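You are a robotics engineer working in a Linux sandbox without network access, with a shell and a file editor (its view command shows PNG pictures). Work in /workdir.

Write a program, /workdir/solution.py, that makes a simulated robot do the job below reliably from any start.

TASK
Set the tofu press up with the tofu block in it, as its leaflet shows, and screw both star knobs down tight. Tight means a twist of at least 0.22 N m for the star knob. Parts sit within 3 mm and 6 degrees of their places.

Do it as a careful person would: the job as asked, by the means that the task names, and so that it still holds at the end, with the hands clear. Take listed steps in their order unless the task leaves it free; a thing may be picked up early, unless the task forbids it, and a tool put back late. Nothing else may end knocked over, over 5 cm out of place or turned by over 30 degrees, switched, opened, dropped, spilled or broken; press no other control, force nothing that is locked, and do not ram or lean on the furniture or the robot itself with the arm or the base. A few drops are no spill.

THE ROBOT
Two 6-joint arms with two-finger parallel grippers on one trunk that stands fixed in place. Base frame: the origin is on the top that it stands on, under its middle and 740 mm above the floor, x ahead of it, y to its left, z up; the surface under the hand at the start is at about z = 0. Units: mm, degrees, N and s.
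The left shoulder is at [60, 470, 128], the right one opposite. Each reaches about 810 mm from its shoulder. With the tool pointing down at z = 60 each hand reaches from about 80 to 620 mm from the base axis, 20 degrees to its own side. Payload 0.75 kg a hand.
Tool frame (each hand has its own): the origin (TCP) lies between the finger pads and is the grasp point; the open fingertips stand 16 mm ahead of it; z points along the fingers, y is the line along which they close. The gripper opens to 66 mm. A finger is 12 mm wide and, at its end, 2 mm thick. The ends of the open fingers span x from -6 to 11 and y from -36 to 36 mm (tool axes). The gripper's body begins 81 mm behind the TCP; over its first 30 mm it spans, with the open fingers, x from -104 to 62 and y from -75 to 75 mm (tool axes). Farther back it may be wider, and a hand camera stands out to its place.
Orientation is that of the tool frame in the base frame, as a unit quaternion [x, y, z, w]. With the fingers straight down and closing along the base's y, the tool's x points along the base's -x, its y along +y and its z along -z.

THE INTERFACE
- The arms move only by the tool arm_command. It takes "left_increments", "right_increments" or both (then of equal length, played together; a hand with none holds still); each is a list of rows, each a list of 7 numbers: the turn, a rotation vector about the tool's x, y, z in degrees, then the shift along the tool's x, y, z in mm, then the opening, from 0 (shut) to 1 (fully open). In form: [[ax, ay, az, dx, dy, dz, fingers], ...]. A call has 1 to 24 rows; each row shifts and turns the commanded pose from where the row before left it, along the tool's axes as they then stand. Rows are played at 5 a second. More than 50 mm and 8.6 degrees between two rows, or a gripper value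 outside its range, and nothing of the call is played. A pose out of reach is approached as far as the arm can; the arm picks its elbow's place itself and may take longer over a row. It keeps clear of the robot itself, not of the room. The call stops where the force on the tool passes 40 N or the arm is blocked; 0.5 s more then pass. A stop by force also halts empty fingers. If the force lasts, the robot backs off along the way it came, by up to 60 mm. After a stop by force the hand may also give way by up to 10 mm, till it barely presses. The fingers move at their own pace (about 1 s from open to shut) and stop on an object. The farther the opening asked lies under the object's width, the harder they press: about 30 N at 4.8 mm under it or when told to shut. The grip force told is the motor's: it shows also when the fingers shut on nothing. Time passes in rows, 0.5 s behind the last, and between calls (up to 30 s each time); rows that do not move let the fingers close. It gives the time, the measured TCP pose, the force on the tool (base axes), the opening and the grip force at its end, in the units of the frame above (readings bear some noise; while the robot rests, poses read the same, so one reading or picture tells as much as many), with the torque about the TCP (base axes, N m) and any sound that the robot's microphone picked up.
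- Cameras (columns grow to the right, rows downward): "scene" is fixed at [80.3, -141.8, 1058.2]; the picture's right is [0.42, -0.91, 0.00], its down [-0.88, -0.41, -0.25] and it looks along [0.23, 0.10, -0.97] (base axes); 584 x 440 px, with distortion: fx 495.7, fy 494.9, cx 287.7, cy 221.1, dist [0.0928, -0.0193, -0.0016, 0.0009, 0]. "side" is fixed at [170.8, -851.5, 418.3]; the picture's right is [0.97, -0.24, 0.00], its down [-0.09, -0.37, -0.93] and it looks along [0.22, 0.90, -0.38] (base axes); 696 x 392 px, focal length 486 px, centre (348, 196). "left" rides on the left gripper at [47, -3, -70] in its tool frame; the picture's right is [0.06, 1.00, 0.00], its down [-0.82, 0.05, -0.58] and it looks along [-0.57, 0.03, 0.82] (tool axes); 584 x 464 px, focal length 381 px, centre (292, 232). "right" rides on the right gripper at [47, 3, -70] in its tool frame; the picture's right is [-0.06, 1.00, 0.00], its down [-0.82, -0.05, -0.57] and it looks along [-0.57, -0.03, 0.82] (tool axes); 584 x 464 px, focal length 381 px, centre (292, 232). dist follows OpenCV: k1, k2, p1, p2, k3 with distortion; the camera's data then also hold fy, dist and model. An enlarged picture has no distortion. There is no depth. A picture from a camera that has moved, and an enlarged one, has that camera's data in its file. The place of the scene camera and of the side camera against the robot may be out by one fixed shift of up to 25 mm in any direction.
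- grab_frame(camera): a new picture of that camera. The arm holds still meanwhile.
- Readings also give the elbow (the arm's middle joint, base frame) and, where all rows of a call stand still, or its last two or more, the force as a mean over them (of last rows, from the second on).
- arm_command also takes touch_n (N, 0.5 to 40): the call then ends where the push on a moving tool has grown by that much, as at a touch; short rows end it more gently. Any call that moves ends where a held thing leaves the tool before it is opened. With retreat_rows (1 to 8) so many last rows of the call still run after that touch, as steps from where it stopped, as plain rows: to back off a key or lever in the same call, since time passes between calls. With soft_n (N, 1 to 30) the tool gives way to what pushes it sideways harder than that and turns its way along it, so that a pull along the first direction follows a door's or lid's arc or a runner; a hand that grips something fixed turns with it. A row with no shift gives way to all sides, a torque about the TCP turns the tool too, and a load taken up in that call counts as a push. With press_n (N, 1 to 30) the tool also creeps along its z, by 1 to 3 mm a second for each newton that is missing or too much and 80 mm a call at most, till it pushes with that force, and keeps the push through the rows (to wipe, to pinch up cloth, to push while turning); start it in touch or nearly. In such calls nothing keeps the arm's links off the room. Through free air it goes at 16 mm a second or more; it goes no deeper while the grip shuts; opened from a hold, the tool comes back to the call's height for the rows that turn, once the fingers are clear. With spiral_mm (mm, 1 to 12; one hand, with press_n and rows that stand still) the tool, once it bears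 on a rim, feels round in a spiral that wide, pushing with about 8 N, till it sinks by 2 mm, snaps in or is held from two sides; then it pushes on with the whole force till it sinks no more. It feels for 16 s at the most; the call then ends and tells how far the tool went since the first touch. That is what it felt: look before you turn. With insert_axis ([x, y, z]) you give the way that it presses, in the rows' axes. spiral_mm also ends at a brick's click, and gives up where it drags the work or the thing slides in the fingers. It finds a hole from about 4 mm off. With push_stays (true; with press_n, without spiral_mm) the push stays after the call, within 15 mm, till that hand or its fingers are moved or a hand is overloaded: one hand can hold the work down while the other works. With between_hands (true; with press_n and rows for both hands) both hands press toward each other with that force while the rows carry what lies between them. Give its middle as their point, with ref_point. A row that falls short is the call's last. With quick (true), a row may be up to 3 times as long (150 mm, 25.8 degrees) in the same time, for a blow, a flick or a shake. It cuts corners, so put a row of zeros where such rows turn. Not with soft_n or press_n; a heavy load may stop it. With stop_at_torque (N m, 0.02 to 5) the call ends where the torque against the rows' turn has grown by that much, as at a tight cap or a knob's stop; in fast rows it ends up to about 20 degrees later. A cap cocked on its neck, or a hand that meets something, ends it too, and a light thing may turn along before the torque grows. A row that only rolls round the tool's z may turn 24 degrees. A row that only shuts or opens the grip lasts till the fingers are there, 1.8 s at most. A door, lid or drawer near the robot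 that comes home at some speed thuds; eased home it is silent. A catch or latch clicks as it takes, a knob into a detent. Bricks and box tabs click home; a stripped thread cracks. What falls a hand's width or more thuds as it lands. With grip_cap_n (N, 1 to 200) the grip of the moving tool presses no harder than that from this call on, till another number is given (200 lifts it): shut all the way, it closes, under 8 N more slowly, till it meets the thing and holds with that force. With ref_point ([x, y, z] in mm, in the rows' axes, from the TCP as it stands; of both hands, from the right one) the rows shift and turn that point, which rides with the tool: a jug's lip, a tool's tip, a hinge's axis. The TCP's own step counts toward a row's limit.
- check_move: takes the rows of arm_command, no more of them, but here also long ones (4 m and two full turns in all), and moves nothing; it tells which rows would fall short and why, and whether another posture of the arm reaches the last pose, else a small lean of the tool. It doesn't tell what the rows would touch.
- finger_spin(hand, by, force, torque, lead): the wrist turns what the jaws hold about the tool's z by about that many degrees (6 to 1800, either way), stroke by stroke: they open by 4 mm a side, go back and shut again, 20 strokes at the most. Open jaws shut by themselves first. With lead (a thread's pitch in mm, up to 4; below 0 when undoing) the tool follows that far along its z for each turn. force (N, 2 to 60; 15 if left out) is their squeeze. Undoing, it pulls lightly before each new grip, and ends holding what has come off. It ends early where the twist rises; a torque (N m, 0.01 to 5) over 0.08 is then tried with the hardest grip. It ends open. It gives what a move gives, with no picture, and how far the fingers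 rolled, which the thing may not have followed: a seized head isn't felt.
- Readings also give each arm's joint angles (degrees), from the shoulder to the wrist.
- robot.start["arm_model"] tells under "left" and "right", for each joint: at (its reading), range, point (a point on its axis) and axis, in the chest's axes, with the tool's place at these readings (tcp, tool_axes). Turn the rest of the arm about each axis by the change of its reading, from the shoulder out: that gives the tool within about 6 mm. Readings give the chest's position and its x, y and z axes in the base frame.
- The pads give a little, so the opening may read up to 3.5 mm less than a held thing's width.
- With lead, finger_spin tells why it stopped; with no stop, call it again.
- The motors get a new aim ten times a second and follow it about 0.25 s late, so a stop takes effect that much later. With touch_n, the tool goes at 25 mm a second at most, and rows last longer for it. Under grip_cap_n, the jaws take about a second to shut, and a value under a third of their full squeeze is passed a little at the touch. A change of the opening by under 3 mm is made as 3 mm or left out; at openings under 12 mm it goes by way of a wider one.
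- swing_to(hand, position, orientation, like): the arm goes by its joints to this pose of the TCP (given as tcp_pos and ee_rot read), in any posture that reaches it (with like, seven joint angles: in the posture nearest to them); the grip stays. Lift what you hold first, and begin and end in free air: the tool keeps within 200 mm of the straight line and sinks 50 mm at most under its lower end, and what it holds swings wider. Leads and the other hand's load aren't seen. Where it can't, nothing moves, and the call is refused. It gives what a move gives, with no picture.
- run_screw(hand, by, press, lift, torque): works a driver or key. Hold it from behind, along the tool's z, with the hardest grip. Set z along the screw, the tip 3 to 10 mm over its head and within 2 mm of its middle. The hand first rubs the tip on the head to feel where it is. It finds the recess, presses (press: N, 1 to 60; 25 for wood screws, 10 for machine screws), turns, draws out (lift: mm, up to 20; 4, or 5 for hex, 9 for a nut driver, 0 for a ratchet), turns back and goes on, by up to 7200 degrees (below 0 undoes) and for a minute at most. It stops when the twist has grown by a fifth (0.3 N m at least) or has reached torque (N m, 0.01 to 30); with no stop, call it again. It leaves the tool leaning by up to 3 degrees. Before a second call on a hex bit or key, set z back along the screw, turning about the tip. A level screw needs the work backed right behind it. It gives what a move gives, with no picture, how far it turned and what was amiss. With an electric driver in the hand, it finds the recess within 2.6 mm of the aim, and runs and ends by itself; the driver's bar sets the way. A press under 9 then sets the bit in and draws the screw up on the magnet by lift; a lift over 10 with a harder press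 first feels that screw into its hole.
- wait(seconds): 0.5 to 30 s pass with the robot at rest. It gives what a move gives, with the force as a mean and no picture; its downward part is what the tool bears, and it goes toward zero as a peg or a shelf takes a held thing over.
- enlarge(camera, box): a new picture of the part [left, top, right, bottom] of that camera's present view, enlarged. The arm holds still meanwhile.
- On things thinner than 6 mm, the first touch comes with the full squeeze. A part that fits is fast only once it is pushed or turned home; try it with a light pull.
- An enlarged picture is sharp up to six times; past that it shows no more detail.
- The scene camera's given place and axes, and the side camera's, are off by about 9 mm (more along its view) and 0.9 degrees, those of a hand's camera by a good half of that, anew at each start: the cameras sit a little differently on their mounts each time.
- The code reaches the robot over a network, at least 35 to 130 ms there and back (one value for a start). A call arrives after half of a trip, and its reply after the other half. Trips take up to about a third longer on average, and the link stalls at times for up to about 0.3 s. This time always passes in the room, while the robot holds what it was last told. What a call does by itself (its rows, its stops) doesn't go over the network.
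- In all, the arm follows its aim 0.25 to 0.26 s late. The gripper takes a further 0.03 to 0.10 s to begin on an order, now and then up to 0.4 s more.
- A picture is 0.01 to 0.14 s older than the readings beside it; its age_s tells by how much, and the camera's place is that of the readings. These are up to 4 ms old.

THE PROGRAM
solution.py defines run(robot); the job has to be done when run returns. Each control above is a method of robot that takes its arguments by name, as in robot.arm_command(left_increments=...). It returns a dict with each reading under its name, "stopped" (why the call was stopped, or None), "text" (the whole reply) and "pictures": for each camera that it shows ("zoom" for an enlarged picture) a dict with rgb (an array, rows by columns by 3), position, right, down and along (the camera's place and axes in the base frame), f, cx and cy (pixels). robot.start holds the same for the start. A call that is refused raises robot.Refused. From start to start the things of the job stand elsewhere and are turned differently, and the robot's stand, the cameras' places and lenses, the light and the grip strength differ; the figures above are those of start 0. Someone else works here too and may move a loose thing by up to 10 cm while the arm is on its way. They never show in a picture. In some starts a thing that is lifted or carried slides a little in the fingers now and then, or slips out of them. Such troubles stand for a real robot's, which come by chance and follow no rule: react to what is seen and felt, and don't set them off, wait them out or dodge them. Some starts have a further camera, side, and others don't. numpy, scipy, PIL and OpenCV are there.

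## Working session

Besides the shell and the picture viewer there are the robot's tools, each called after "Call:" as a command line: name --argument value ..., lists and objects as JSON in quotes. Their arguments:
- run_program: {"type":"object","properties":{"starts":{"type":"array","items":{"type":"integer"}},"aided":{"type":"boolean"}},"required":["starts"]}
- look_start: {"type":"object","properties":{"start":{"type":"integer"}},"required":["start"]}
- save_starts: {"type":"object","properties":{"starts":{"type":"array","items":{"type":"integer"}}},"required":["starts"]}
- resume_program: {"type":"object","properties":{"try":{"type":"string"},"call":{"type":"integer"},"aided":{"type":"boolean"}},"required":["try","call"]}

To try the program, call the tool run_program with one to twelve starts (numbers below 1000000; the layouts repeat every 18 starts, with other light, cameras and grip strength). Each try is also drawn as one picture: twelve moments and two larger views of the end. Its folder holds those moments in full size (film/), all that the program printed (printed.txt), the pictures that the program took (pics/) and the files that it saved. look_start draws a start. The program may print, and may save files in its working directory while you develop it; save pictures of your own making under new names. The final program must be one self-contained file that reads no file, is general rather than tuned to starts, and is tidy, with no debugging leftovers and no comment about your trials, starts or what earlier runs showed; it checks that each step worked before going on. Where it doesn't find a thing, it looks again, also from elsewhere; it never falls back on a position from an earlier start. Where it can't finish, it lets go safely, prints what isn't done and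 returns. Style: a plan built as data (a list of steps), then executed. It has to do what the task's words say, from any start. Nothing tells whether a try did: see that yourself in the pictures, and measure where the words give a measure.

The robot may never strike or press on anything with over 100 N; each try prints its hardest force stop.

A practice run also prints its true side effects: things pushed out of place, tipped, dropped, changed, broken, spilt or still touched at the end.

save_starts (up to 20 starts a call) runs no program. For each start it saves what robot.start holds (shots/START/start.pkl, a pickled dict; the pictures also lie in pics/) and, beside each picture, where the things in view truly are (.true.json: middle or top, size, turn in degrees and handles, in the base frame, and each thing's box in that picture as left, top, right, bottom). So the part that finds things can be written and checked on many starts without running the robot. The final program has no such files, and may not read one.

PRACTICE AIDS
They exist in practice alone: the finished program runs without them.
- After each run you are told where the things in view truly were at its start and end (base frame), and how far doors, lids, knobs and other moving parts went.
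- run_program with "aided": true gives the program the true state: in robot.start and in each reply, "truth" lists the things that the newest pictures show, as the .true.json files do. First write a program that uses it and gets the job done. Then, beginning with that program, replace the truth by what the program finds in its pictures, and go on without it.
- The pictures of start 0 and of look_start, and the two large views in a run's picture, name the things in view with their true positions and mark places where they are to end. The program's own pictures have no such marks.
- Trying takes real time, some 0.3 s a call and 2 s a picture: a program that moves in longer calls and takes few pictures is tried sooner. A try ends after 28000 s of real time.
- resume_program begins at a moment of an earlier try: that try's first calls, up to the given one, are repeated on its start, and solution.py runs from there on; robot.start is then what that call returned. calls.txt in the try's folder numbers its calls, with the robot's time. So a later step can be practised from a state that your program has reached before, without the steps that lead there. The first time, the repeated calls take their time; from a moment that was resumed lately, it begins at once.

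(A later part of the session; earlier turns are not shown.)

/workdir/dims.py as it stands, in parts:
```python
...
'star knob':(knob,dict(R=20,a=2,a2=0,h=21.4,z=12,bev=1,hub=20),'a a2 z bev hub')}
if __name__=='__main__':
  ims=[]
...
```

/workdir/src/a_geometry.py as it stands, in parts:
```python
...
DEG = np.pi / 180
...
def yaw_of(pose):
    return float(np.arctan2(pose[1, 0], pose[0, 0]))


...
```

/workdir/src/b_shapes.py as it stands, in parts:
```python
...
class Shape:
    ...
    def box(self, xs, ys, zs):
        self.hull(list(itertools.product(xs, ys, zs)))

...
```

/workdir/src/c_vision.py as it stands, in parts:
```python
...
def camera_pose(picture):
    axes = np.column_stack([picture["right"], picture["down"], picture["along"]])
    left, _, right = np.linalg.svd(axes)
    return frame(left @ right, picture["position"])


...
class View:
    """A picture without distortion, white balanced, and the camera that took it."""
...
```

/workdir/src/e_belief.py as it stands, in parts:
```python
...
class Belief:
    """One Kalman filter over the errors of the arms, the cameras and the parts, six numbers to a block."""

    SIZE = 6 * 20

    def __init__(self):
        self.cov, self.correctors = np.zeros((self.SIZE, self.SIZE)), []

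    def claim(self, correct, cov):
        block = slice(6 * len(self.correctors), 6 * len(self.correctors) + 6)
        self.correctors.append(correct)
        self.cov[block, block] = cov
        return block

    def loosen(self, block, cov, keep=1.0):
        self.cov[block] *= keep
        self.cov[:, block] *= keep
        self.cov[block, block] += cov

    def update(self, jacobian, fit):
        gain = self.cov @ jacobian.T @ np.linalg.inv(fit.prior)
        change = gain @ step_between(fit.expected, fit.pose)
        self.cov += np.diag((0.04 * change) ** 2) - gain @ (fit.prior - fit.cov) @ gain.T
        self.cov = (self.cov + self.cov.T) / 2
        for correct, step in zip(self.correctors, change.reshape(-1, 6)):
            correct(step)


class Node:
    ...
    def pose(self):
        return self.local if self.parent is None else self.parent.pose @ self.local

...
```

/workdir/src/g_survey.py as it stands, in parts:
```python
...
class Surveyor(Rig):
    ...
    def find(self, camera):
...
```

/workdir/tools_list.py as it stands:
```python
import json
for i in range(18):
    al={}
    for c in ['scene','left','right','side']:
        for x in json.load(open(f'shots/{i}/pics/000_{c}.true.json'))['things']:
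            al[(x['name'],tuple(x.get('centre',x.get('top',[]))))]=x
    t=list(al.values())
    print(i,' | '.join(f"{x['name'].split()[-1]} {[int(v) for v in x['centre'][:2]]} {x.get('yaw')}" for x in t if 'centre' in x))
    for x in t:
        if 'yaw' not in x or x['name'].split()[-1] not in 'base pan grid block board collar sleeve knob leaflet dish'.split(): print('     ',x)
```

```bash
cd /workdir && cat src/f_rig.py src/g_survey.py; cat exp/dev.py exp/e8.py devlib.py
```

```text
# ---------------------------------------------------------------- moving and looking

WALL_BEHIND_LEAFLET = 205.0
BEARING = 9.0  # N upward on the tool: clearly more than the joints' friction shows


class Setback(Exception):
    """A step did not work out and may be tried again."""


class Rig:
    """The robot with its two arms and its cameras, and the things that stand in their way."""

    def __init__(self, robot):
        self.robot, self.belief = robot, Belief()
        self.arms = [Arm(self.belief, name, robot.start) for name in ("left", "right")]
        self.scene = Node(self.belief, camera_pose(robot.start["pictures"]["scene"]), spread(1.0, 1.0, 12, 14))
        self.inventory = [Part(self.belief, kind) for kind in INVENTORY]
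        self.base, self.leaflet = self.inventory[:2]
        self.fixtures = [Body(column_shape((104, 25), (70, 70), (56, 700)), np.eye(4))]
        self.fixtures += [Body(column_shape((216, 14), (135, 90)), flat(*arm.shoulder[:2])) for arm in self.arms]

    @property
    def parts(self):
        return [part for part in self.inventory if part.found]

    def other(self, arm):
        return self.arms[arm is self.arms[0]]

    def call(self, control, **arguments):
        reply = getattr(self.robot, control)(**arguments)
        for arm in self.arms:
            arm.note(reply)
        return reply

    def play(self, arm, rows, **options):
        for first in range(0, len(rows), 24):
            reply = self.call("arm_command", **{arm.name + "_increments": rows[first:first + 24]}, **options)
            if reply["stopped"]:
                break
        return reply

    def row(self, arm, start=np.eye(4), end=np.eye(4)):
        step = inverse(start) @ end
        return [*map(float, turn_of(step[:3, :3]) / DEG), *map(float, step[:3, 3]), arm.opening / FULL_GAP]

    def follow(self, arm, poses, stride=35.0, **options):
        """Moves the tool through true poses, in rows of at most stride mm."""
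        rows, last = [], arm.read
        for goal in map(arm.reading_for, poses):
            start, step = last, step_between(last, goal)
            count = int(max(norm(step[3:]) / stride, norm(step[:3]) / (8 * DEG))) + 1
            for k in range(1, count + 1):
                now = moved(start, step * k / count)
                rows.append(self.row(arm, last, now))
                last = now
        return self.play(arm, rows, **options)

    def settle(self, arm, goal, within=1.0, rounds=8):
        """Works off what sag and friction leave between the tool and its goal, unless the tool bears on something."""
        for gain in [1.0] + [0.7] * (rounds - 1):
            step = step_between(arm.pose, goal)
            if arm.force[2] > BEARING or (norm(step[3:5]) < within and abs(step[5]) < within + 1
                                          and norm(step[:3]) < (0.3 + 0.4 * within) * DEG):
                break
            self.follow(arm, [moved(arm.pose, gain * step)], stride=10)

    def set_fingers(self, arm, gap, **options):
        arm.opening = float(np.clip(gap, 0, FULL_GAP))
        return self.play(arm, [self.row(arm)] * 3, **options)

    # ---- looking

    def view(self, camera, box=None):
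        """A picture from the scene camera or from an arm's, whole or of a part of it."""
        name, eye = ("scene", camera) if camera is self.scene else (camera.name, camera.camera)
        if box is None:
            return View(self.robot.grab_frame(camera=name)["pictures"][name], eye)
        return View(self.robot.enlarge(camera=name, box=box)["pictures"]["zoom"], eye)

    def close_up(self, camera, whole, points, margin=25):
        """An enlarged picture of the points, or the whole one where that gains little."""
        pixels = whole.project(points)
        pixels = pixels[whole.inside(pixels, -30)]
        if not len(pixels):
            return whole
        low, high = (pixels.min(0) - margin).clip(0), np.minimum(pixels.max(0) + margin, whole.size)
        share = max(((high - low) / whole.size).max(), 0.2)
        if share > 0.75:
            return whole
        size = np.round(share * whole.size)
        corner = ((low + high - size) / 2).clip(0, whole.size - size)
        return self.view(camera, [int(v) for v in (*corner, *(corner + size))])

    def screens(self, part, eye):
        """Everything that may hide the part from this camera."""
        hands = [Body(finger_shape(round(arm.gap), 1.5) if eye is arm.camera else hand_shape(round(arm.gap)), arm.pose)
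                 for arm in self.arms]
        return hands + [Body(p.shape, p.pose) for p in self.parts if p is not part]

    def observe(self, part, view, least=0.55, near=None):
        """Matches the part to the view and, where it agrees well enough, learns from it."""
        fit = part.fit([view], self.screens(part, view.eye), near)
        good = fit.share >= least and fit.count >= 20 and fit.surprise < 40
        self.trace(part, view, fit, good)
        if good:
            fit.accept()
        return good

    def doubt(self, part, eye):
        """How many mm the part may be off, as the camera sees it."""
        at = part.pose[:3, 3]
        jacobian = (part.jacobian(at) - eye.jacobian(at))[3:]
        return float(np.sqrt(np.trace(jacobian @ self.belief.cov @ jacobian.T)))

    def look(self, camera, part, whole=None, least=0.55):
        """Measures the part in an enlarged picture; where its place is uncertain, in the whole picture first."""
        whole = whole or self.view(camera)
        doubt = self.doubt(part, whole.eye)
        if doubt > 7 and not self.observe(part, whole, least):
            return False
        return self.observe(part, self.close_up(camera, whole, part.outline_points(), 12 + 5 * min(doubt, 7)), least)

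    def trace(self, part, view, fit, good):
        pass

    def note(self, *words):
        print(*words)

    def viewpoint(self, arm, target, facing, elevation, distance):
        """The tool pose from which the hand's camera sees the target a little beyond the fingertips."""
        rot = pointing_down(facing, 66 * DEG - elevation)
        eye = target - distance * (np.cos(elevation) * heading(facing) - np.sin(elevation) * Z)
        return frame(rot, eye - rot @ arm.camera.local[:3, 3])

    # ---- keeping clear

    def room(self, arm, pose, gap=None, ignore=(), load=None):
        """How far the arm, and a load given in the tool frame, keep from everything with the tool at this pose."""
        hand = Body(hand_shape(round(arm.opening if gap is None else gap)), pose)
        links = Posture(arm.shoulder, pose).links()
        movers = [hand] if load is None else [hand, Body(load.shape, pose @ load.pose)]
        least = min(30.0, apply(pose, hand.shape.cloud[hand.shape.cloud[:, 2] < 0])[:, 2].min())
        for thing in self.parts + self.fixtures:
            if thing is not arm.held and thing not in ignore:
                body = Body(thing.shape, thing.pose)
                least = min(least, *(clearance(mover, body) for mover in movers),
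                            body.shape.distance(apply(inverse(body.pose), links[5:14]), 75) - 45)
        if self.leaflet.found:
            least = min(least, WALL_BEHIND_LEAFLET - apply(inverse(self.leaflet.pose) @ pose, hand.shape.cloud)[:, 0].max())
        other = self.other(arm)
        apart = np.linalg.norm(links[:, None] - other.posture.links(), axis=2).min()
        return min(least, apart - 110, clearance(hand, Body(hand_shape(round(other.gap)), other.pose), 45) - 15)

    def within_reach(self, arm, pose):
        """The pose, with the fingers leaning outward as far as is needed to reach it."""
        for _ in range(30):
            posture = Posture(arm.shoulder, pose)
            if posture.span < 592 and posture.pitch < 116 * DEG:
                break
            pose = turned_about(pose, -posture.axes[1] * 2 * DEG, pose[:3, 3])
        return pose

    def sweep(self, arm, start, end, curved):
        """Poses from start to end along which the wrist rolls evenly, so that it stays off its stops."""
        first, last = Posture(arm.shoulder, start), Posture(arm.shoulder, end)
        a, b = start[:3, 3] - arm.shoulder, end[:3, 3] - arm.shoulder
        count = int(max(norm(b - a) / 30, abs(last.roll - first.roll) / (14 * DEG),
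                        norm(end[:3, 2] - start[:3, 2]) / (7 * DEG))) + 1
        poses = []
        for share in np.arange(1, count) / count:
            point = a + share * (b - a)
            if curved:
                point[:2] = unit(point[:2]) * (norm(a[:2]) + share * (norm(b[:2]) - norm(a[:2])))
            along = unit(start[:3, 2] + share * (end[:3, 2] - start[:3, 2]))
            across = unit(np.cross(along, start[:3, 0]))
            pose = self.within_reach(arm, frame(np.column_stack([np.cross(across, along), across, along]), arm.shoulder + point))
            roll = first.roll + share * (last.roll - first.roll)
            poses.append(pose @ frame(turn(Z * (roll - Posture(arm.shoulder, pose).roll))))
        return poses + [end]

    def route(self, arm, goal):
        """The lowest way up, across and down to the goal that keeps clear of everything."""
        start, load = arm.pose, arm.held and Body(arm.held.shape, arm.held.local)
        margin = min(22.0, *(self.room(arm, pose, load=load) - 2 for pose in (start, goal)))
        floor, best = max(start[2, 3], goal[2, 3]), (-np.inf, None)
        for height, curved in itertools.product((0, 130, 170, 205, 240, 290, 340), (False, True)):
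            if 0 < height < floor + 10:
                continue
            corners = [start, *(self.within_reach(arm, shifted(p, Z * (height - p[2, 3]))) for p in (start, goal) if height), goal]
            poses = [p for a, b in zip(corners, corners[1:]) for p in self.sweep(arm, a, b, curved)]
            spare = np.inf
            for pose in poses[:-1]:
                away = min(norm(pose[:2, 3] - end[:2, 3]) for end in (start, goal))
                spare = min(spare, self.room(arm, pose, load=load) - min(22.0, margin + 0.4 * away),
                            100 * (1.08 - Posture(arm.shoulder, pose).strain()))
                if spare < best[0]:
                    break
            if spare >= 0:
                return poses
            best = max(best, (spare, poses), key=lambda entry: entry[0])
        if best[0] < -14:
            raise Setback("there is no clear way for the " + arm.name + " arm")
        return best[1]

    def travel(self, arm, goal, within=3.0):
        reply = self.follow(arm, self.route(arm, goal), stride=22.0 if arm.held else 40.0)
        if reply["stopped"]:
            raise Setback("the " + arm.name + " arm was stopped: " + reply["stopped"])
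        self.settle(arm, goal, within)

    def rise(self, arm, height):
        self.follow(arm, [self.within_reach(arm, shifted(arm.pose, Z * height * k / 3)) for k in (1, 2, 3)], stride=10)

    def park(self, arm):
        pose = frame(pointing_down(arm.side * 16 * DEG), arm.shoulder + (170, arm.side * 50, 172))
        if norm(arm.pose[:3, 3] - pose[:3, 3]) > 40:
            self.travel(arm, pose, within=25)

    def viewpoints(self, arm, target, facing, swings, elevations, distances, room=20):
        """The poses, out of those tried, from which the arm can freely look at the target."""
        for swing, elevation, distance in itertools.product(swings, elevations, distances):
            pose = self.viewpoint(arm, target, facing + swing * DEG, elevation * DEG, distance)
            if Posture(arm.shoulder, pose).strain() < 1 and self.room(arm, pose, FULL_GAP) > room:
                yield pose


# ---------------------------------------------------------------- finding the parts

class Surveyor(Rig):
    def wake(self):
        """Finds each hand's camera by its fingertips, takes the arms out of sight, and learns where everything is."""
        for arm in self.arms:
            self.follow(arm, [self.within_reach(arm, shifted(arm.pose, Z * max(5.0, 270 - arm.pose[2, 3])))])
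        for arm in self.arms:
            self.park(arm)
            for _ in range(3):
                fit = arm.fingers.fit([self.view(arm)])
                if fit.share > 0.7:
                    fit.accept()
                    break
                self.follow(arm, [arm.pose @ frame(turn(Z * 50 * DEG))])
        self.survey()
        if not self.base.found:
            raise Setback("the base is nowhere to be seen")
        for arm in self.arms:
            self.calibrate(arm)

    def calibrate(self, arm):
        """Learns the arm's errors from views of the base from several sides."""
        target, seen = self.base.pose[:3, 3] + Z * 30, 0
        for swing, elevation in ((0, 60), (75, 68), (-75, 68), (0, 38), (0, 80), (40, 50), (-40, 50), (120, 75), (-120, 75)):
            poses = self.viewpoints(arm, target, bearing(arm.shoulder, target), [swing], [elevation], (350, 310, 400), 28)
            for pose in itertools.islice(poses, seen < 5):
                self.travel(arm, pose, within=12)
                seen += self.look(arm, self.base)
        self.park(arm)
        if seen < 2:
            raise Setback("the " + arm.name + " hand does not see the base")

    def missing(self):
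        return [part for part in self.inventory if not part.found]

    def survey(self):
        """Looks for all that is missing: from above, and then from the hands."""
        self.find(self.scene)
        for (x, y), arm in itertools.product(((300, 250), (130, 140), (380, 40), (480, 300), (110, 290), (300, 460)), self.arms):
            if not self.missing():
                break
            target = np.array([x, arm.side * y, 0.0])
            poses = self.viewpoints(arm, target, bearing(arm.shoulder, target), (0, 40, -40, 80, -80), (70, 82, 58), (400, 350))
            for pose in itertools.islice(poses, 1):
                self.travel(arm, pose, within=15)
                self.find(arm)
                self.park(arm)

    def find(self, camera):
        whole = self.view(camera)
        tiles = functools.cache(lambda: self.tiles(camera, whole))
        for kind in {id(part.kind): part.kind for part in self.missing()}.values():
            views = tiles() if kind.round else [whole]
            found = sorted((s for view in views for s in sightings(view, *kind.sign, count=10 if kind.round else 4)),
                           key=lambda sighting: -sighting[0])
            tried = []
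            for score, pose in found:
                wanted = [part for part in self.missing() if part.kind is kind]
                if not wanted or score < 0.25 or len(tried) == (8 if kind.round else 3):
                    break
                if not self.taken(pose[:3, 3], whole.eye) and all(norm(pose[:3, 3] - p) > 12 for p in tried):
                    tried.append(pose[:3, 3])
                    self.note("  candidate", kind.name, round(score, 2), pose[:2, 3], round(yaw_of(pose) / DEG))
                    self.verify(camera, whole, wanted[0], pose)

    def tiles(self, camera, whole):
        """Enlarged pictures that together cover the camera's view."""
        count = 3 if camera is self.scene else 2
        size = np.round(whole.size * 1.15 / count)
        corners = itertools.product(*(np.linspace(0, room, count) for room in whole.size - size))
        return [self.view(camera, [int(v) for v in (*corner, *(corner + size))]) for corner in corners]

    def taken(self, point, eye):
        """Whether what shows at this point of the table belongs to something already known."""
        for thing in self.parts + self.fixtures:
            back = inverse(thing.pose)
            low, high = thing.shape.bounds
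            local = apply(back, point)
            if thing in self.parts and np.all((local[:2] > low[:2] - 4) & (local[:2] < high[:2] + 4)):
                return True
            if hidden(local[None], apply(back, eye.pose[:3, 3]), thing.shape.solids)[0]:
                return True
        return False

    def verify(self, camera, whole, part, pose):
        """Takes a sighting for the part if the part's whole shape matches an enlarged picture of it."""
        kind = part.kind
        pose = flat(*pose[:2, 3], yaw_of(pose), kind.foot)
        if kind is BASE and self.base.pose[:3, 0] @ pose[:3, 0] < 0:
            pose = pose @ flat(0, 0, np.pi)
        view = self.close_up(camera, whole, apply(pose, kind.shape.cloud), 14)
        for angle in (0, 24, 48) if kind is KNOB else (0,):
            part.put(pose @ flat(0, 0, angle * DEG), spread(0.05, 10, 40, 0.5))
            near = spread(0.3, 8 if kind is KNOB else 2, 2 if kind.round else 4, 1.5)
            part.found = self.observe(part, view, 0.4 if kind is LEAFLET else 0.6, near)
            if part.found:
                part.loosen(spread(0, 0.5, 2, 0))
                return
import time,pickle,sys
np.set_printoptions(precision=2,suppress=True,linewidth=170)
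def draw(view,bodies,others=(),within=1.5):
    im=(view.rgb*view.tint).clip(0,255).astype(np.uint8)[:,:,::-1].copy()
    for b in bodies:
        o=Outline(view,b,others)
        if not len(o): continue
        for p,a in zip(o.pixels,o.agreement(within)):
            cv2.circle(im,tuple(int(round(v*16)) for v in p),14,(255,60,0) if a else (0,0,255),-1,cv2.LINE_AA,4)
    return im
NFIT=[0];LOGF=open("fits.txt","w")
def trace(self,part,view,fit,good):
    s=step_between(fit.expected,fit.pose);NFIT[0]+=1
    cam=view.eye.parent.name if view.eye.parent else 'scene'
    LOGF.write(f"fit{NFIT[0]:03d} {cam} {part.name} {'ok' if good else 'BAD'} sh {fit.share:.2f} n {fit.count} sur {fit.surprise:.1f} rot {s[:3]/DEG} pos {s[3:]}\n");LOGF.flush()
    cv2.imwrite(f'fit{NFIT[0]:03d}.jpg',draw(view,[Body(part.shape,fit.pose)],self.screens(part,view.eye)),[cv2.IMWRITE_JPEG_QUALITY,80])
Rig.trace=trace
def note(self,*w):
    print(*w);LOGF.write('# '+' '.join(map(str,w))+'\n');LOGF.flush()
Rig.note=note
import traceback
NAMES={'base':'press base','leaflet':'tofu press leaflet'}
def truth(r,name):
    t=r['truth'];t=t['things'] if isinstance(t,dict) else t
    return [flat(x['centre'][0],x['centre'][1],x['yaw']*DEG,x['foot_top_z'][0]) for x in t if x['name']==NAMES.get(name,name)]
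def run(robot):
    g=Surveyor(robot)
    try: g.wake()
    except Exception: traceback.print_exc(file=sys.stdout,limit=-3)
    r=robot.grab_frame(camera='scene');o=[]
    for p in g.inventory:
        T=truth(r,p.name)
        if p.kind is LEAFLET: T=[t@flat(0,0,90*DEG)@flat(-96,0) for t in T]
        o.append(p.name.split()[-1]+' '+('MISSING' if not p.found else '?' if not T else str(round(min(norm(t[:2,3]-p.pose[:2,3]) for t in T)))))
    print('RESULT',', '.join(o),round(time.process_time()));print(' '*2500)
import pickle,glob,sys,json,time
import numpy as np,cv2
np.set_printoptions(precision=2,suppress=True,linewidth=170)
for f in sorted(glob.glob('/workdir/src/*.py')): exec(compile(open(f).read(),f,'exec'))
def draw(view,bodies,others=(),scale=1,within=1.5):
    im=(view.rgb*view.tint).clip(0,255).astype(np.uint8)[:,:,::-1].copy()
    im=cv2.resize(im,None,fx=scale,fy=scale,interpolation=cv2.INTER_CUBIC)
    for b in bodies:
        o=Outline(view,b,[x for x in list(others)+list(bodies) if x is not b])
        if not len(o): continue
        for p,a in zip(o.pixels,o.agreement(within)):
            cv2.circle(im,tuple(int(round(((v+.5)*scale-.5)*16)) for v in p),14,(255,60,0) if a else (0,0,255),-1,cv2.LINE_AA,4)
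    return im
def sheet(ims,cols,path,w=None):
    if w: ims=[cv2.resize(i,(w,int(i.shape[0]*w/i.shape[1])),interpolation=cv2.INTER_AREA) for i in ims]
    H=max(i.shape[0] for i in ims);W=max(i.shape[1] for i in ims)
    ims=[np.pad(i,((0,H-i.shape[0]),(0,W-i.shape[1]),(0,0))) for i in ims]
    while len(ims)%cols: ims.append(ims[0]*0)
    cv2.imwrite(path,np.vstack([np.hstack(ims[i:i+cols]) for i in range(0,len(ims),cols)]))
def tool_of(r,h): return frame(Rotation.from_quat(r[h+'_ee_rot']).as_matrix(),r[h+'_tcp_pos'])
def truth_pose(t): return flat(t['centre'][0],t['centre'][1],t['yaw']*DEG,t['foot_top_z'][0])
```

```bash
cd /workdir && cat old/h_job_v1.py; cat exp/e5.py; python3 tools_list.py | head -80
```

```text
# ---------------------------------------------------------------- the job

class Part(Node):
    def __init__(self, belief, kind, pose, cov):
        super().__init__(belief, pose, cov, shape=kind.shape)
        self.kind, self.name, self.fitted = kind, kind.name, False

    def outline_points(self):
        return apply(self.pose, self.shape.cloud)


Hold = namedtuple("Hold", "cost arm grip local")
Step = namedtuple("Step", "action words kind rod height")


def tool_in_part(grip, lean):
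    """Pose of the tool in the part's frame; the lower corner of a leaning fingertip stays at the grip's height."""
    rot = pointing_down(grip.facing, lean)
    dip = max(-7.6 * rot[2, 0], 3.5 * rot[2, 0])
    return frame(rot, grip.tip + Z * dip - rot @ [0.5, 0, FINGERTIP] + heading(grip.facing) * 4 * np.tan(lean))


class Job(Rig):
    def __init__(self, robot):
        super().__init__(robot)
        self.base, self.calibrated, self.seated = None, set(), {}

    # ---- getting to know the arms

    def use(self, arm):
        """Clears the other arm away and, the first time, learns this arm's errors from views of the base."""
        other = self.other(arm)
        if abs(other.pose[1, 3]) < 450:
            self.park(other)
        if arm in self.calibrated:
            return
        seen = 0
        for swing, elevation, distance in ((0, 60, 370), (75, 70, 330), (-75, 70, 330), (0, 40, 330), (0, 80, 300),
                                           (40, 50, 380), (-40, 50, 380), (120, 75, 350), (-120, 75, 350)):
            target = self.base.pose[:3, 3] + Z * 30
            facing = np.arctan2(*(target - arm.shoulder)[1::-1]) + swing * DEG
            pose = self.viewpoint(arm, target, facing, elevation * DEG, distance)
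            if Posture(arm.shoulder, pose).strain() < 1 and self.room(arm, pose) > 25:
                self.travel(arm, pose, within=10)
                seen += self.look(arm, self.base)
            if seen == 5:
                break
        if seen < 2:
            raise Setback("the " + arm.name + " hand does not see the base")
        self.calibrated.add(arm)

    def look(self, arm, part, margin=20):
        whole = self.view(arm)
        doubt = self.doubt(part, arm.camera)
        if doubt > 6 and not self.observe(part, [whole]):
            return False
        return self.observe(part, [self.close_up(arm, whole, part.outline_points(), margin + 6 * min(doubt, 6))])

    def doubt(self, part, eye):
        """How many mm the part may be off, as the camera sees it."""
        at = part.pose[:3, 3]
        jacobian = (part.jacobian(at) - eye.jacobian(at))[3:]
        return float(np.sqrt(np.trace(jacobian @ self.belief.cov @ jacobian.T)))

    # ---- choosing how to hold a part

    def effort(self, arm, poses):
        """What it costs the arm to take these poses; infinite beyond its joints' reach."""
        postures = [Posture(arm.shoulder, pose) for pose in poses]
        strain = max(posture.strain() for posture in postures)
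        return np.inf if strain > 1 else 2 * max(strain, 0) ** 4 + 0.15 * postures[0].roll ** 2

    def crowding(self, arm, poses, gap, ignore):
        room = min(self.room(arm, pose, gap, ignore) for pose in poses)
        return np.inf if room < 1.5 else 3 * max(0.0, 1 - room / 16) ** 2

    def landings(self, arm, part, local, seat, rise):
        """The ways in which a part held like this can stand on the seat, as (effort, seat, tool poses)."""
        out = []
        for angle in AROUND if part.kind.round else (0, 180):
            turned = seat @ flat(0, 0, angle * DEG)
            poses = [turned @ local, shifted(turned @ local, Z * rise)]
            out.append((self.effort(arm, poses), turned, poses))
        return sorted((entry for entry in out if entry[0] < np.inf), key=lambda entry: entry[0])

    def best_landing(self, arm, part, grip, local, seat, rise):
        best = (np.inf, None)
        for effort, turned, poses in self.landings(arm, part, local, seat, rise):
            if effort < best[0]:
                cost = effort + self.crowding(arm, poses, grip.width + 8, [part])
                best = min(best, (cost, turned), key=lambda entry: entry[0])
        return best

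    def best_hold(self, part, seat=None, rise=0.0, arms=None, pose=None):
        """The cheapest way to take the part from where it is and, with a seat given, to put it there."""
        pose, options = part.pose if pose is None else pose, []
        for arm, grip, lean in itertools.product(arms or self.arms, part.kind.grips, range(-32, 33, 8)):
            local = tool_in_part(grip, lean * DEG)
            poses = [pose @ local, shifted(pose @ local, Z * 40)]
            cost = grip.cost + (abs(lean) / 16) ** 1.5 * (1 if lean > 0 else 1.3) + self.effort(arm, poses)
            if cost < np.inf:
                options.append((cost, arm, grip, local, poses))
        best, landed = Hold(np.inf, None, None, None), {}
        for cost, arm, grip, local, poses in sorted(options, key=lambda option: option[0]):
            if cost >= best.cost:
                break
            if seat is not None:
                key = (arm, round(local[2, 2], 3), round(local[2, 0], 3)) if part.kind.round else id(local)
                if key not in landed:
                    landed[key] = self.best_landing(arm, part, grip, local, seat, rise)[0]
                cost += landed[key]
            if cost < best.cost:
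                cost += self.crowding(arm, poses, min(FULL_GAP, grip.width + part.kind.spare), [part])
            if cost < best.cost:
                best = Hold(cost, arm, grip, local)
        return best

    # ---- taking and leaving parts

    def steer(self, arm, goal, heights):
        """Comes straight down by stages, so that each one works off the error of the last."""
        for height in heights:
            reply = self.follow(arm, [shifted(goal(), Z * height)], stride=7)
            if reply["stopped"]:
                raise Setback("the " + arm.name + " hand met something: " + reply["stopped"])

    def rise(self, arm, height):
        self.follow(arm, [self.within_reach(arm, shifted(arm.pose, Z * height * k / 3)) for k in (1, 2, 3)], stride=10)

    def inspect(self, arm, part, facing):
        """Looks at the part from some way off, from another side where the first look fails."""
        size = norm(np.subtract(*part.shape.bounds))
        tried = 0
        for swing, elevation in itertools.product((0, 50, -50, 110, -110, 180), (62, 48, 78, 36)):
            pose = self.viewpoint(arm, part.pose[:3, 3] + Z * part.kind.height / 2, facing + swing * DEG, elevation * DEG,
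                                  200 + 0.6 * size)
            if Posture(arm.shoulder, pose).strain() < 1 and self.room(arm, pose, FULL_GAP) > 20:
                self.travel(arm, pose, within=12)
                if self.look(arm, part):
                    return True
                tried += 1
                if tried == 2:
                    break
        return False

    def take(self, part, hold):
        arm, kind = hold.arm, part.kind

        def goal():
            return part.pose @ hold.local

        self.travel(arm, shifted(goal(), Z * (kind.height - hold.grip.tip[2] + 25)))
        part.loosen(spread(0, 0.5, 1.0, 0))
        if not self.look(arm, part):
            raise Setback("the " + part.name + " is not where it was")
        self.set_fingers(arm, hold.grip.width + kind.spare)
        self.steer(arm, goal, [h for h in (30, 18, 9, 4, 0) if h < kind.height - hold.grip.tip[2] + 16])
        self.settle(arm, goal(), within=1.0, rounds=6)
        self.set_fingers(arm, 0, grip_cap_n=kind.squeeze)
        self.play(arm, [self.row(arm)] * 4)
        self.note("grip", part.name, arm.gap, (inverse(arm.pose) @ part.pose)[:3, 3] - inverse(hold.local)[:3, 3], arm.force)
        if not max(0.8, hold.grip.width - 5) < arm.gap < hold.grip.width + 2.5:
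            self.leave(arm, hold.grip.width + kind.spare)
            raise Setback("the fingers missed the " + part.name)
        local, meant = inverse(arm.pose) @ part.pose, inverse(hold.local)
        local[1, 3] = meant[1, 3]
        part.put(arm.pose @ local, spread(2, 8 if kind is KNOB else 1.5, 1.5, 1.5), arm)
        arm.held, arm.grip, arm.held_gap = part, hold.grip, arm.gap
        self.rise(arm, 40)
        self.check_load(arm)

    def check_load(self, arm, whole=None):
        """Measures how the part now sits in the fingers."""
        part = arm.held
        whole = whole or self.view(arm)
        if arm.gap > max(0.8, arm.held_gap - 4):
            close = self.close_up(arm, whole, part.outline_points(), 30)
            for views, slide in (([close], spread(0.7, 0.7, 0.6, 0.6)), ([whole], spread(7, 4, 5, 5))):
                part.loosen(slide)
                if self.observe(part, views):
                    return
        raise Setback("the " + part.name + " has slipped")

    def leave(self, arm, gap):
        part, arm.held = arm.held, None
        if part:
            part.put(part.pose, spread(0.7, 1.5, 1.5, 1.0))
        self.set_fingers(arm, gap, grip_cap_n=200)
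        self.rise(arm, 45)
        self.set_fingers(arm, FULL_GAP)

    def carrier(self, arm, seat):
        """The tool pose at which the held part has the pose of the seat."""
        return seat @ inverse(arm.held.local)

    def bring(self, arm, seat, rise):
        """Carries the held part over its seat; gives a function for the tool pose that would seat it."""
        part = arm.held
        _, turned = self.best_landing(arm, part, arm.grip, inverse(part.local), seat(), rise)
        if turned is None:
            raise Setback("the " + part.name + " sits awkwardly in the fingers")
        twist = inverse(seat()) @ turned
        facing = (turned @ inverse(part.local))[:3, 1]

        def goal():
            pose = self.carrier(arm, seat() @ twist)
            if part.kind.round:
                pose = turned_about(pose, Z * np.cross(pose[:3, 1], facing)[2], seat()[:3, 3])
            return pose

        self.travel(arm, shifted(goal(), Z * rise))
        return goal

    def sight(self, arm, focus=None):
        """Measures the held part and the base from where the hand is."""
        whole = self.view(arm)
        self.check_load(arm, whole)
        seen = self.observe(self.base, [whole], least=0.45)
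        if focus is not None:
            seen |= self.observe(self.base, [self.close_up(arm, whole, apply(self.base.pose, focus), 30)])
        return seen

    def touch_down(self, arm, goal):
        """Lowers the held part the last millimetres until it bears."""
        self.settle(arm, shifted(goal(), Z * 3), within=1.0, rounds=6)
        for _ in range(7):
            before = arm.pose[2, 3] - goal()[2, 3]
            self.follow(arm, [shifted(goal(), Z * (before - 2.0))], stride=2)
            self.note("  down", arm.pose[:3, 3] - goal()[:3, 3], arm.force)
            if before < 1.2 and arm.pose[2, 3] - goal()[2, 3] > before - 0.4:
                break

    # ---- the steps

    def seat_of(self, step):
        return self.base.pose @ flat(step.rod * ROD_AT, 0, z=step.height)

    def error_of(self, part, step):
        """How far the part is from its seat: sideways and upward in mm, turned and tilted in degrees."""
        local = inverse(self.seat_of(step)) @ part.pose
        yaw = 0.0 if part.kind.round else abs(wrap(yaw_of(local), np.pi))
        return norm(local[:2, 3]), local[2, 3], yaw / DEG, tilt_of(local) / DEG

    def fetch(self, step, rise):
        """Gets a loose part of the step's kind into a hand that can seat it, by way of the other hand if need be."""
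        for _ in range(3):
            loose = [p for p in self.parts if p.kind is step.kind and p not in self.seated.values()]
            if not loose:
                raise Setback("no " + step.kind.name + " is in sight")
            hold, part = min(((self.best_hold(p, self.seat_of(step), rise), p) for p in loose), key=lambda pair: pair[0].cost)
            relay = hold.cost > 5.5
            if relay:
                taker = min(self.arms, key=lambda arm: norm(arm.shoulder - self.seat_of(step)[:3, 3]))
                part = min(loose, key=lambda p: norm(p.pose[:3, 3] - taker.shoulder))
                spot = self.relay_spot(part, taker, self.seat_of(step), rise, hold.cost - 1.5)
                relay = spot is not None
                hold = self.best_hold(part, spot, 40) if relay else self.best_hold(part, self.seat_of(step), rise)
            if hold.arm is None:
                raise Setback("no hand can take the " + part.name)
            self.use(hold.arm)
            if not self.inspect(hold.arm, part, yaw_of(part.pose) + hold.grip.facing):
                raise Setback("the " + part.name + " is not where it was")
            hold = self.best_hold(part, *((spot, 40) if relay else (self.seat_of(step), rise)), arms=[hold.arm])
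            if hold.arm is None:
                continue
            self.note("hold", part.name, hold.arm.name, round(hold.cost, 2), hold.grip.tip, hold.grip.facing / DEG, "lean", np.arccos(-hold.local[2, 2]) / DEG, "relay" if relay else "")
            self.take(part, hold)
            if not relay:
                return hold.arm
            self.put_down(hold.arm, spot)
        raise Setback("the " + step.kind.name + " could not be fetched")

    def free_spots(self, part):
        """Poses on the table at which the part would stand well clear of everything else."""
        spots = [flat(x, y, yaw_of(part.pose)) for x in range(110, 480, 35) for y in range(-330, 340, 35)]
        others = [Body(t.shape, t.pose) for t in self.parts + self.fixtures if t is not part]
        return [s for s in spots if all(clearance(Body(part.shape, s), other, 45) >= 45 for other in others)]

    def relay_spot(self, part, taker, seat, rise, worth):
        """A free spot that one hand can bring the part to and the other can take it from."""
        spots = sorted(self.free_spots(part), key=lambda s: max(norm(s[:2, 3] - arm.shoulder[:2]) for arm in self.arms))
        best = (worth, None)
        for spot in spots[:8]:
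            cost = self.best_hold(part, seat, rise, [taker], spot).cost
            if cost < best[0]:
                best = min(best, (cost + 0.5 * self.best_hold(part, spot, 40).cost, spot), key=lambda entry: entry[0])
        return best[1]

    def put_down(self, arm, spot):
        goal = self.bring(arm, lambda: spot, 40)
        self.check_load(arm)
        self.steer(arm, goal, (20, 9, 3))
        self.touch_down(arm, goal)
        part = arm.held
        self.leave(arm, arm.grip.width + 12)
        part.put(flat(*part.pose[:2, 3], yaw_of(part.pose)), spread(0.1, 3, 4, 0.3))

    def confirm(self, arm, part, step):
        """Looks whether the part has its place in the press."""
        seat = self.seat_of(step)
        local = inverse(seat) @ part.pose
        start = flat(0, 0, yaw_of(local)) if part.kind.round else flat(*local[:2, 3], yaw_of(local))
        part.put(seat @ start, spread(1.0, 1.5, 0.7 if part.kind.round else 1.5, 1.5), self.base)
        self.base.loosen(spread(0, 0.3, 0.7, 0))
        whole = self.view(arm)
        self.observe(self.base, [whole], least=0.45)
        seen = self.observe(part, [self.close_up(arm, whole, part.outline_points(), 30)])
        aside, above, turned, tilted = self.error_of(part, step)
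        self.note("CONFIRM", part.name, seen, np.array([aside, above, turned, tilted]))
        if not seen or aside > 2.3 or abs(above) > 2.3 or turned > 4 or tilted > 4:
            raise Setback("the " + part.name + " does not sit right")
        self.seated[step.kind.name, step.rod] = part

    def lay(self, step):
        """Sets the pan, the grid or the tofu down in the press."""
        below = max([BASE_TOP + 5] + [p.local[2, 3] + p.kind.height for p in self.seated.values()])
        rise = below - step.height + 16
        arm = self.fetch(step, rise)
        part, goal = arm.held, self.bring(arm, lambda: self.seat_of(step), rise)
        self.sight(arm)
        self.steer(arm, goal, [rise - 8])
        self.settle(arm, shifted(goal(), Z * (rise - 10)), within=1.5, rounds=4)
        self.sight(arm)
        self.steer(arm, goal, [h for h in (20, 11, 5, 3) if h < rise - 12])
        self.touch_down(arm, goal)
        self.leave(arm, arm.grip.width + 10)
        self.confirm(arm, part, step)

    def thread(self, step):
        """Slides the board, a collar or a sleeve down the rods, or sets a knob on its rod."""
        travel = ROD_TOP - step.height
        arm = self.fetch(step, travel + 14)
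        part, goal = arm.held, self.bring(arm, lambda: self.seat_of(step), travel + 14)
        rods = [step.rod] if step.rod else [1, -1]
        focus = np.array([(rod * ROD_AT, 0, z) for rod in rods for z in (ROD_TOP, ROD_TOP - 50)])
        for _ in range(4):
            self.settle(arm, shifted(goal(), Z * (travel + 14)), within=2, rounds=3)
            self.sight(arm, focus)
            self.steer(arm, goal, [travel + 8, travel + 4])
            self.settle(arm, shifted(goal(), Z * (travel + 3)), within=1.0, rounds=6)
            self.note("  over", step_between(shifted(goal(), Z * travel), arm.pose) / [DEG, DEG, DEG, 1, 1, 1])
            reply = self.play(arm, [self.row(arm)] * 3, press_n=4, spiral_mm=4,
                              insert_axis=[float(v) for v in -arm.pose[2, :3]])
            self.base.loosen(spread(0, 0.2, 0.5, 0))
            self.sight(arm, focus)
            self.note("  felt", reply["stopped"], reply["time_s"], np.array(self.error_of(part, step)), arm.force)
            if self.error_of(part, step)[1] < travel - 3:
                break
            self.rise(arm, 12)
        else:
            raise Setback("the " + part.name + " does not go on")
        if step.kind is KNOB:
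            self.seated[step.kind.name, step.rod] = part
            return self.screw(arm, step, part)
        left = self.error_of(part, step)[1]
        self.steer(arm, goal, np.arange(left - 5, 0, -5))
        self.note("  slid", np.array(self.error_of(part, step)), arm.force)
        self.leave(arm, arm.grip.width + 12)
        self.confirm(arm, part, step)

    def screw(self, arm, step, part):
        self.leave(arm, 56)

    def note(self, *words):
        print(*words)


PLAN = [
    Step(Job.lay, "put the drip pan into the frame", PAN, 0, 20),
    Step(Job.lay, "put the draining grid into the pan", GRID, 0, 23),
    Step(Job.lay, "put the tofu on the grid", TOFU, 0, 31),
    Step(Job.thread, "put the pressing board on the rods", BOARD, 0, 73),
    Step(Job.thread, "put a steel collar on the first rod", COLLAR, 1, 87),
    Step(Job.thread, "put a steel collar on the second rod", COLLAR, -1, 87),
    Step(Job.thread, "put a spacer sleeve on the first rod", SLEEVE, 1, 95),
    Step(Job.thread, "put a spacer sleeve on the second rod", SLEEVE, -1, 95),
    Step(Job.thread, "put a star knob on the first rod", KNOB, 1, 127.5),
    Step(Job.thread, "put a star knob on the second rod", KNOB, -1, 127.5),
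]
import traceback
def truth(r,name):
    t=r['truth'];t=t['things'] if isinstance(t,dict) else t
    return [flat(x['centre'][0],x['centre'][1],x['yaw']*DEG,x['foot_top_z'][0]) for x in t if x['name']==name]
def run(robot):
    g=Job(robot)
    for a in g.arms: a.fingers.fit([View(robot.start['pictures'][a.name],a.camera)]).accept()
    for a in g.arms:
        g.follow(a,[shifted(a.pose,Z*40)]);g.park(a)
    r=robot.grab_frame(camera='scene')
    for name,k in [('press base',BASE),('drip pan',PAN),('draining grid',GRID),('tofu block',TOFU),('pressing board',BOARD),('steel collar',COLLAR),('spacer sleeve',SLEEVE),('star knob',KNOB)]:
        for T in truth(r,name): g.parts.append(Part(g.belief,k,T,spread(.05,30 if k is KNOB else 2,8,.4)))
    g.base=g.parts[0]
    for T in truth(r,'tofu press leaflet'): g.fixtures.append(Body(leaflet_shape(),T@flat(0,0,90*DEG)@flat(-96,0)))
    try:
        for step in PLAN:
            print('==',step.words,round(time.process_time()));step.action(g,step)
    except Exception: traceback.print_exc(file=sys.stdout,limit=-3)
    for a in g.arms: g.park(a)
    robot.grab_frame(camera='scene');print('\n'*1+' '*2500)
0 base [406, 10] -83.0 | pan [366, 241] -105.0 | grid [153, 69] -53.0 | block [410, 428] -78.0 | board [441, -236] -85.0 | collar [252, -123] 68.0 | sleeve [647, -235] -127.0 | collar [179, -302] -48.0 | sleeve [275, -51] -139.0 | knob [323, -210] -86.0 | knob [381, -415] -90.0 | leaflet [613, 43] -90.0
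1 base [393, -30] 100.0 | pan [151, 35] -79.0 | grid [286, 256] -64.0 | block [447, 409] -65.0 | board [454, -301] 92.0 | collar [267, -81] -26.0 | sleeve [246, 53] 87.0 | collar [372, -348] 158.0 | sleeve [96, -200] -141.0 | knob [189, -349] -107.0 | knob [348, -231] -116.0 | leaflet [609, 53] -92.0 | dish [447, 409] -65.0
2 base [406, -10] -70.0 | pan [427, 209] 16.0 | grid [210, 263] -44.0 | block [341, 453] -67.0 | board [421, -331] -7.0 | collar [178, 84] 143.0 | sleeve [222, -177] -22.0 | collar [246, -29] 5.0 | sleeve [287, -180] 23.0 | knob [53, -219] -8.0 | knob [117, -95] 94.0 | leaflet [626, 15] -90.0 | dish [341, 453] -67.0
3 base [314, 2] 84.0 | pan [442, 417] -71.0 | grid [190, 292] 24.0 | block [255, 448] -83.0 | board [485, -304] 69.0 | collar [132, -119] 142.0 | sleeve [314, -337] -124.0 | collar [79, 24] -110.0 | sleeve [445, -64] -142.0 | knob [147, -212] -5.0 | knob [79, -261] 135.0 | leaflet [577, 61] -89.0
4 base [397, -1] 113.0 | pan [337, 217] -7.0 | grid [153, 90] -102.0 | block [267, 377] -75.0 | board [451, -273] -87.0 | collar [300, -221] -68.0 | sleeve [183, -407] 8.0 | collar [179, -39] -53.0 | sleeve [156, -310] -88.0 | knob [104, -117] -85.0 | knob [351, -343] 102.0 | dish [267, 377] -75.0
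5 base [404, -25] 110.0 | pan [390, 219] -56.0 | grid [152, 68] 53.0 | block [251, 395] -92.0 | board [544, -302] -168.0 | collar [282, -213] -35.0 | sleeve [232, -147] -4.0 | collar [231, -61] -114.0 | sleeve [393, -386] 155.0 | knob [288, -327] 100.0 | knob [363, -254] -127.0 | dish [251, 395] -92.0 | rocker [734, 450] None
      {'name': 'light switch rocker', 'centre': [734.0, 450.0, 453.0], 'handles': [[734.0, 450.0, 433.0]], 'moves': 'turns', 'axis': [0.0, -1.0, 0.0], 'pivot': [735.0, 450.0, 453.0], 'now': 7.0, 'shut_open': [-7.0, 7.0], 'box': [417, 0, 427, 4]}
6 base [297, -48] -13.0 | pan [397, 185] -176.0 | grid [200, 155] -39.0 | block [339, 407] -79.0 | board [427, -333] -74.0 | collar [530, -332] -117.0 | sleeve [380, -169] 85.0 | collar [129, -114] 4.0 | sleeve [188, -187] -56.0 | knob [280, -272] -69.0 | knob [217, -401] -49.0 | leaflet [620, 1] -88.0
7 base [174, 41] -94.0 | pan [273, 316] -89.0 | grid [39, 274] -88.0 | block [296, 503] -100.0 | board [321, -139] -91.0 | collar [196, -221] -57.0 | sleeve [301, -321] 109.0 | collar [61, -90] 163.0 | sleeve [291, 143] 121.0 | knob [202, -405] -18.0 | knob [421, -249] -74.0 | leaflet [527, 63] -91.0 | dish [296, 503] -100.0
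8 base [335, 62] -86.0 | pan [376, 301] -54.0 | grid [154, 258] -3.0 | block [392, 486] -91.0 | board [508, -257] 179.0 | collar [205, 135] 21.0 | sleeve [276, -262] -111.0 | collar [185, 67] 135.0 | sleeve [301, -164] 85.0 | knob [182, -150] -116.0 | knob [361, -134] 137.0 | leaflet [621, 33] -87.0
9 base [333, 94] 93.0 | pan [342, 300] -90.0 | grid [116, 195] 64.0 | block [273, 468] -97.0 | board [360, -215] -97.0 | collar [14, -196] 104.0 | sleeve [239, -118] 136.0 | collar [209, -62] 87.0 | sleeve [127, 80] -124.0 | knob [264, -401] -154.0 | knob [223, -285] 42.0 | leaflet [534, 48] -90.0 | dish [273, 468] -97.0
10 base [223, 10] 76.0 | pan [278, 260] 179.0 | grid [74, 250] 145.0 | block [269, 453] -120.0 | board [399, -330] -12.0 | collar [199, -269] 71.0 | sleeve [168, -316] 62.0 | collar [33, -185] -155.0 | sleeve [88, -115] 42.0 | knob [355, -88] 87.0 | knob [206, -454] 139.0 | dish [269, 453] -120.0 | rocker [634, 450] None
      {'name': 'light switch rocker', 'centre': [634.0, 450.0, 453.0], 'handles': [[634.0, 450.0, 433.0]], 'moves': 'turns', 'axis': [0.0, -1.0, 0.0], 'pivot': [635.0, 450.0, 453.0], 'now': 7.0, 'shut_open': [-7.0, 7.0], 'box': [513, 0, 519, 14]}
11 base [254, 87] 98.0 | pan [440, 309] 91.0 | grid [237, 286] 180.0 | block [320, 487] -102.0 | board [435, -205] -94.0 | collar [121, -14] -79.0 | sleeve [423, 170] -65.0 | collar [239, -76] 72.0 | sleeve [255, -203] 39.0 | knob [325, -291] 112.0 | knob [425, 45] 177.0 | leaflet [624, 93] -92.0 | dish [320, 487] -102.0
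12 base [373, -27] 179.0 | pan [408, 230] -15.0 | grid [163, 209] -108.0 | block [248, 422] -90.0 | board [258, -328] 55.0 | collar [423, -317] 90.0 | sleeve [180, 64] 35.0 | collar [430, -173] 19.0 | sleeve [230, -3] -105.0 | knob [164, -16] 110.0 | knob [214, -110] -126.0 | leaflet [622, 105] -87.0 | dish [248, 422] -90.0
13 base [286, 25] -7.0 | pan [382, 229] -120.0 | grid [229, 364] 81.0 | block [379, 446] -80.0 | board [525, -348] 168.0 | collar [327, -389] 176.0 | sleeve [209, -262] 149.0 | collar [122, -252] 111.0 | sleeve [185, -176] 20.0 | knob [283, -156] -25.0 | knob [376, -225] -12.0 | leaflet [600, 92] -91.0
14 base [331, 53] -87.0 | pan [146, 156] -132.0 | grid [369, 273] -29.0 | block [416, 473] -127.0 | board [554, -283] 18.0 | collar [177, -8] -172.0 | sleeve [96, -45] 72.0 | collar [59, -333] 157.0 | sleeve [97, 10] -100.0 | knob [215, -335] -103.0 | knob [286, -298] 52.0 | leaflet [576, 65] -90.0 | dish [416, 473] -127.0
15 base [319, 90] -89.0 | pan [414, 319] -85.0 | grid [121, 135] 8.0 | block [217, 375] -122.0 | board [388, -184] -75.0 | collar [246, -88] -36.0 | sleeve [430, 93] -82.0 | collar [121, -182] 171.0 | sleeve [166, 22] -71.0 | knob [198, -206] -5.0 | knob [295, -342] 140.0 | leaflet [569, 10] -90.0 | dish [217, 375] -122.0
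16 base [241, 85] -2.0 | pan [327, 327] -110.0 | grid [41, 269] -89.0 | block [225, 506] -95.0 | board [322, -228] -92.0 | collar [84, -66] 81.0 | sleeve [219, -195] 67.0 | collar [483, -279] 70.0 | sleeve [313, -37] 122.0 | knob [172, -141] -152.0 | knob [28, -267] 97.0 | leaflet [520, 42] -89.0
17 base [259, 63] -102.0 | pan [378, 320] -83.0 | grid [136, 286] 105.0 | block [270, 481] -93.0 | board [414, -258] 20.0 | collar [391, 194] 145.0 | sleeve [325, -426] -127.0 | collar [70, -253] -121.0 | sleeve [419, 81] -175.0 | knob [311, -120] -144.0 | knob [239, -215] 53.0 | leaflet [576, 65] -90.0
```

View /workdir/start0/pics/000_scene.png

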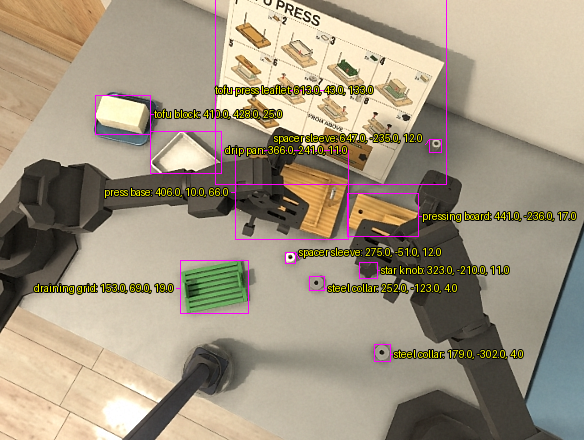

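```bash
cd /workdir && sed -i 's/SIZE = 6 \* 20/SIZE = 6 * 21/' src/e_belief.py && cat > smoke.py <<'E'
from devlib import *
class Fake:
    def __init__(s,n): s.start=pickle.load(open(f'shots/{n}/start.pkl','rb'))
    def grab_frame(s,camera): return s.start
    def enlarge(s,camera,box):
        p=dict(s.start['pictures'][camera]);v=View(p,None);k=584/(box[2]-box[0])
        im=(v.rgb*v.tint).clip(0,255).astype(np.uint8)[box[1]:box[3],box[0]:box[2]]
        p.update(rgb=cv2.resize(im,None,fx=k,fy=k,interpolation=cv2.INTER_CUBIC),f=p['f']*k,cx=(p['cx']-box[0])*k,cy=(p['cy']-box[1])*k,dist=None)
        return {'pictures':{'zoom':p}}
if __name__=='__main__':
    g=Surveyor(Fake(int(sys.argv[1])));t=time.time();g.find(g.scene);print(time.time()-t)
    for p in g.inventory: print(p.name,p.found,p.pose[:3,3],yaw_of(p.pose)/DEG)
E
python3 smoke.py 0
```

```text
  candidate base 0.55 [384.  -9.] 95
  candidate base 0.48 [444. -57.] 175
  candidate base 0.45 [348. -60.] 10
  candidate leaflet 0.81 [495.  24.] 0
  candidate pressing board 0.5 [387. -75.] 5
  candidate pressing board 0.47 [363.   3.] 95
  candidate pressing board 0.45 [ 369. -123.] 85
  candidate drip pan 0.52 [174. 105.] 125
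  candidate draining grid 0.98 [87. 63.] 125
  candidate tofu block 0.95 [357. 414.] 100
  candidate star knob 0.79 [ 241.75 -280.  ] 0
  candidate star knob 0.76 [ 661.53 -204.54] 0
  candidate star knob 0.7 [ 571.53 -242.54] 0
  candidate star knob 0.66 [406.2  362.35] 0
  candidate star knob 0.62 [144.   347.31] 0
  candidate star knob 0.61 [294.   225.31] 0
  candidate star knob 0.61 [265.53 115.04] 0
  candidate star knob 0.59 [ 661.53 -252.54] 0
  candidate steel collar 0.97 [226.37 -57.63] 0
  candidate steel collar 0.97 [ 378.77 -154.83] 0
  candidate steel collar 0.97 [ 198.77 -129.63] 0
  candidate steel collar 0.97 [ 125.45 -306.  ] 0
  candidate steel collar 0.93 [ 591.26 -244.96] 0
  candidate steel collar 0.85 [295.97  89.97] 0
  candidate steel collar 0.83 [ 253.97 -273.63] 0
  candidate steel collar 0.83 [252.77  43.17] 0
  candidate spacer sleeve 0.97 [ 196.8  -130.13] 0
  candidate spacer sleeve 0.97 [ 374.61 -154.61] 0
  candidate spacer sleeve 0.97 [223.41 -59.81] 0
  candidate spacer sleeve 0.97 [ 124.8  -304.13] 0
  candidate spacer sleeve 0.92 [ 584.09 -243.6 ] 0
  candidate spacer sleeve 0.85 [293.01  85.39] 0
  candidate spacer sleeve 0.83 [ 252.   -271.73] 0
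  candidate spacer sleeve 0.83 [ 356.09 -255.6 ] 0
7.74087381362915
base False [348. -60.   0.] 9.999999999999996
leaflet True [461.6   33.04   0.01] -0.8764688089637105
pressing board False [ 369. -123.    0.] 85.0
drip pan False [174. 105.   0.] 125.00000000000001
draining grid True [103.11  62.51   0.1 ] 125.82155590500813
tofu block True [362.38 414.79   3.9 ] 101.36058792289721
star knob False [ 661.53 -252.54    0.  ] 48.0
star knob False [0. 0. 0.] 0.0
steel collar False [252.77  43.17   0.  ] 0.0
steel collar False [0. 0. 0.] 0.0
spacer sleeve False [ 356.09 -255.6     0.  ] 0.0
spacer sleeve False [0. 0. 0.] 0.0
```

```bash
cd /workdir && ls shots/0 shots/0/pics && cat > t1.py <<'E'
from devlib import *
for n in range(18):
    s=pickle.load(open(f'shots/{n}/start.pkl','rb'));p=s['pictures']['scene']
    T=json.load(open(glob.glob(f'shots/{n}/pics/*scene*.true.json')[0]));T=T['things'] if isinstance(T,dict) else T
    cam=camera_pose(p);K=np.array([[p['f'],0,p['cx']],[0,p.get('fy',p['f']),p['cy']],[0,0,1]])
    P=[];U=[]
    for t in T:
        if t['name'] in('steel collar','spacer sleeve','star knob','tofu block','draining grid','drip pan'):
            b=t['box'];P.append(t['centre']);U.append([(b[0]+b[2])/2,(b[1]+b[3])/2])
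    P=np.array(P,float);U=np.array(U,float)
    un=cv2.undistortPoints(U[:,None],K,np.array(p['dist'],float))[:,0]
    r=np.c_[un,np.ones(len(un))]@cam[:3,:3].T
    Q=cam[:3,3]+r*((P[:,2]-cam[2,3])/r[:,2])[:,None]
    d=(Q-P)[:,:2];print(n,cam[:3,3],cam[:3,2],'off',d.mean(0),'sd',d.std(0))
E
python3 t1.py
```

```text
shots/0:
pics
start.pkl

shots/0/pics:
000_left.json
000_left.png
000_left.true.json
000_right.json
000_right.png
000_right.true.json
000_scene.json
000_scene.png
000_scene.true.json
000_side.json
000_side.png
000_side.true.jsonTraceback (most recent call last):
  File "/workdir/t1.py", line 9, in <module>
    b=t['box'];P.append(t['centre']);U.append([(b[0]+b[2])/2,(b[1]+b[3])/2])
      ~^^^^^^^
KeyError: 'box'
```

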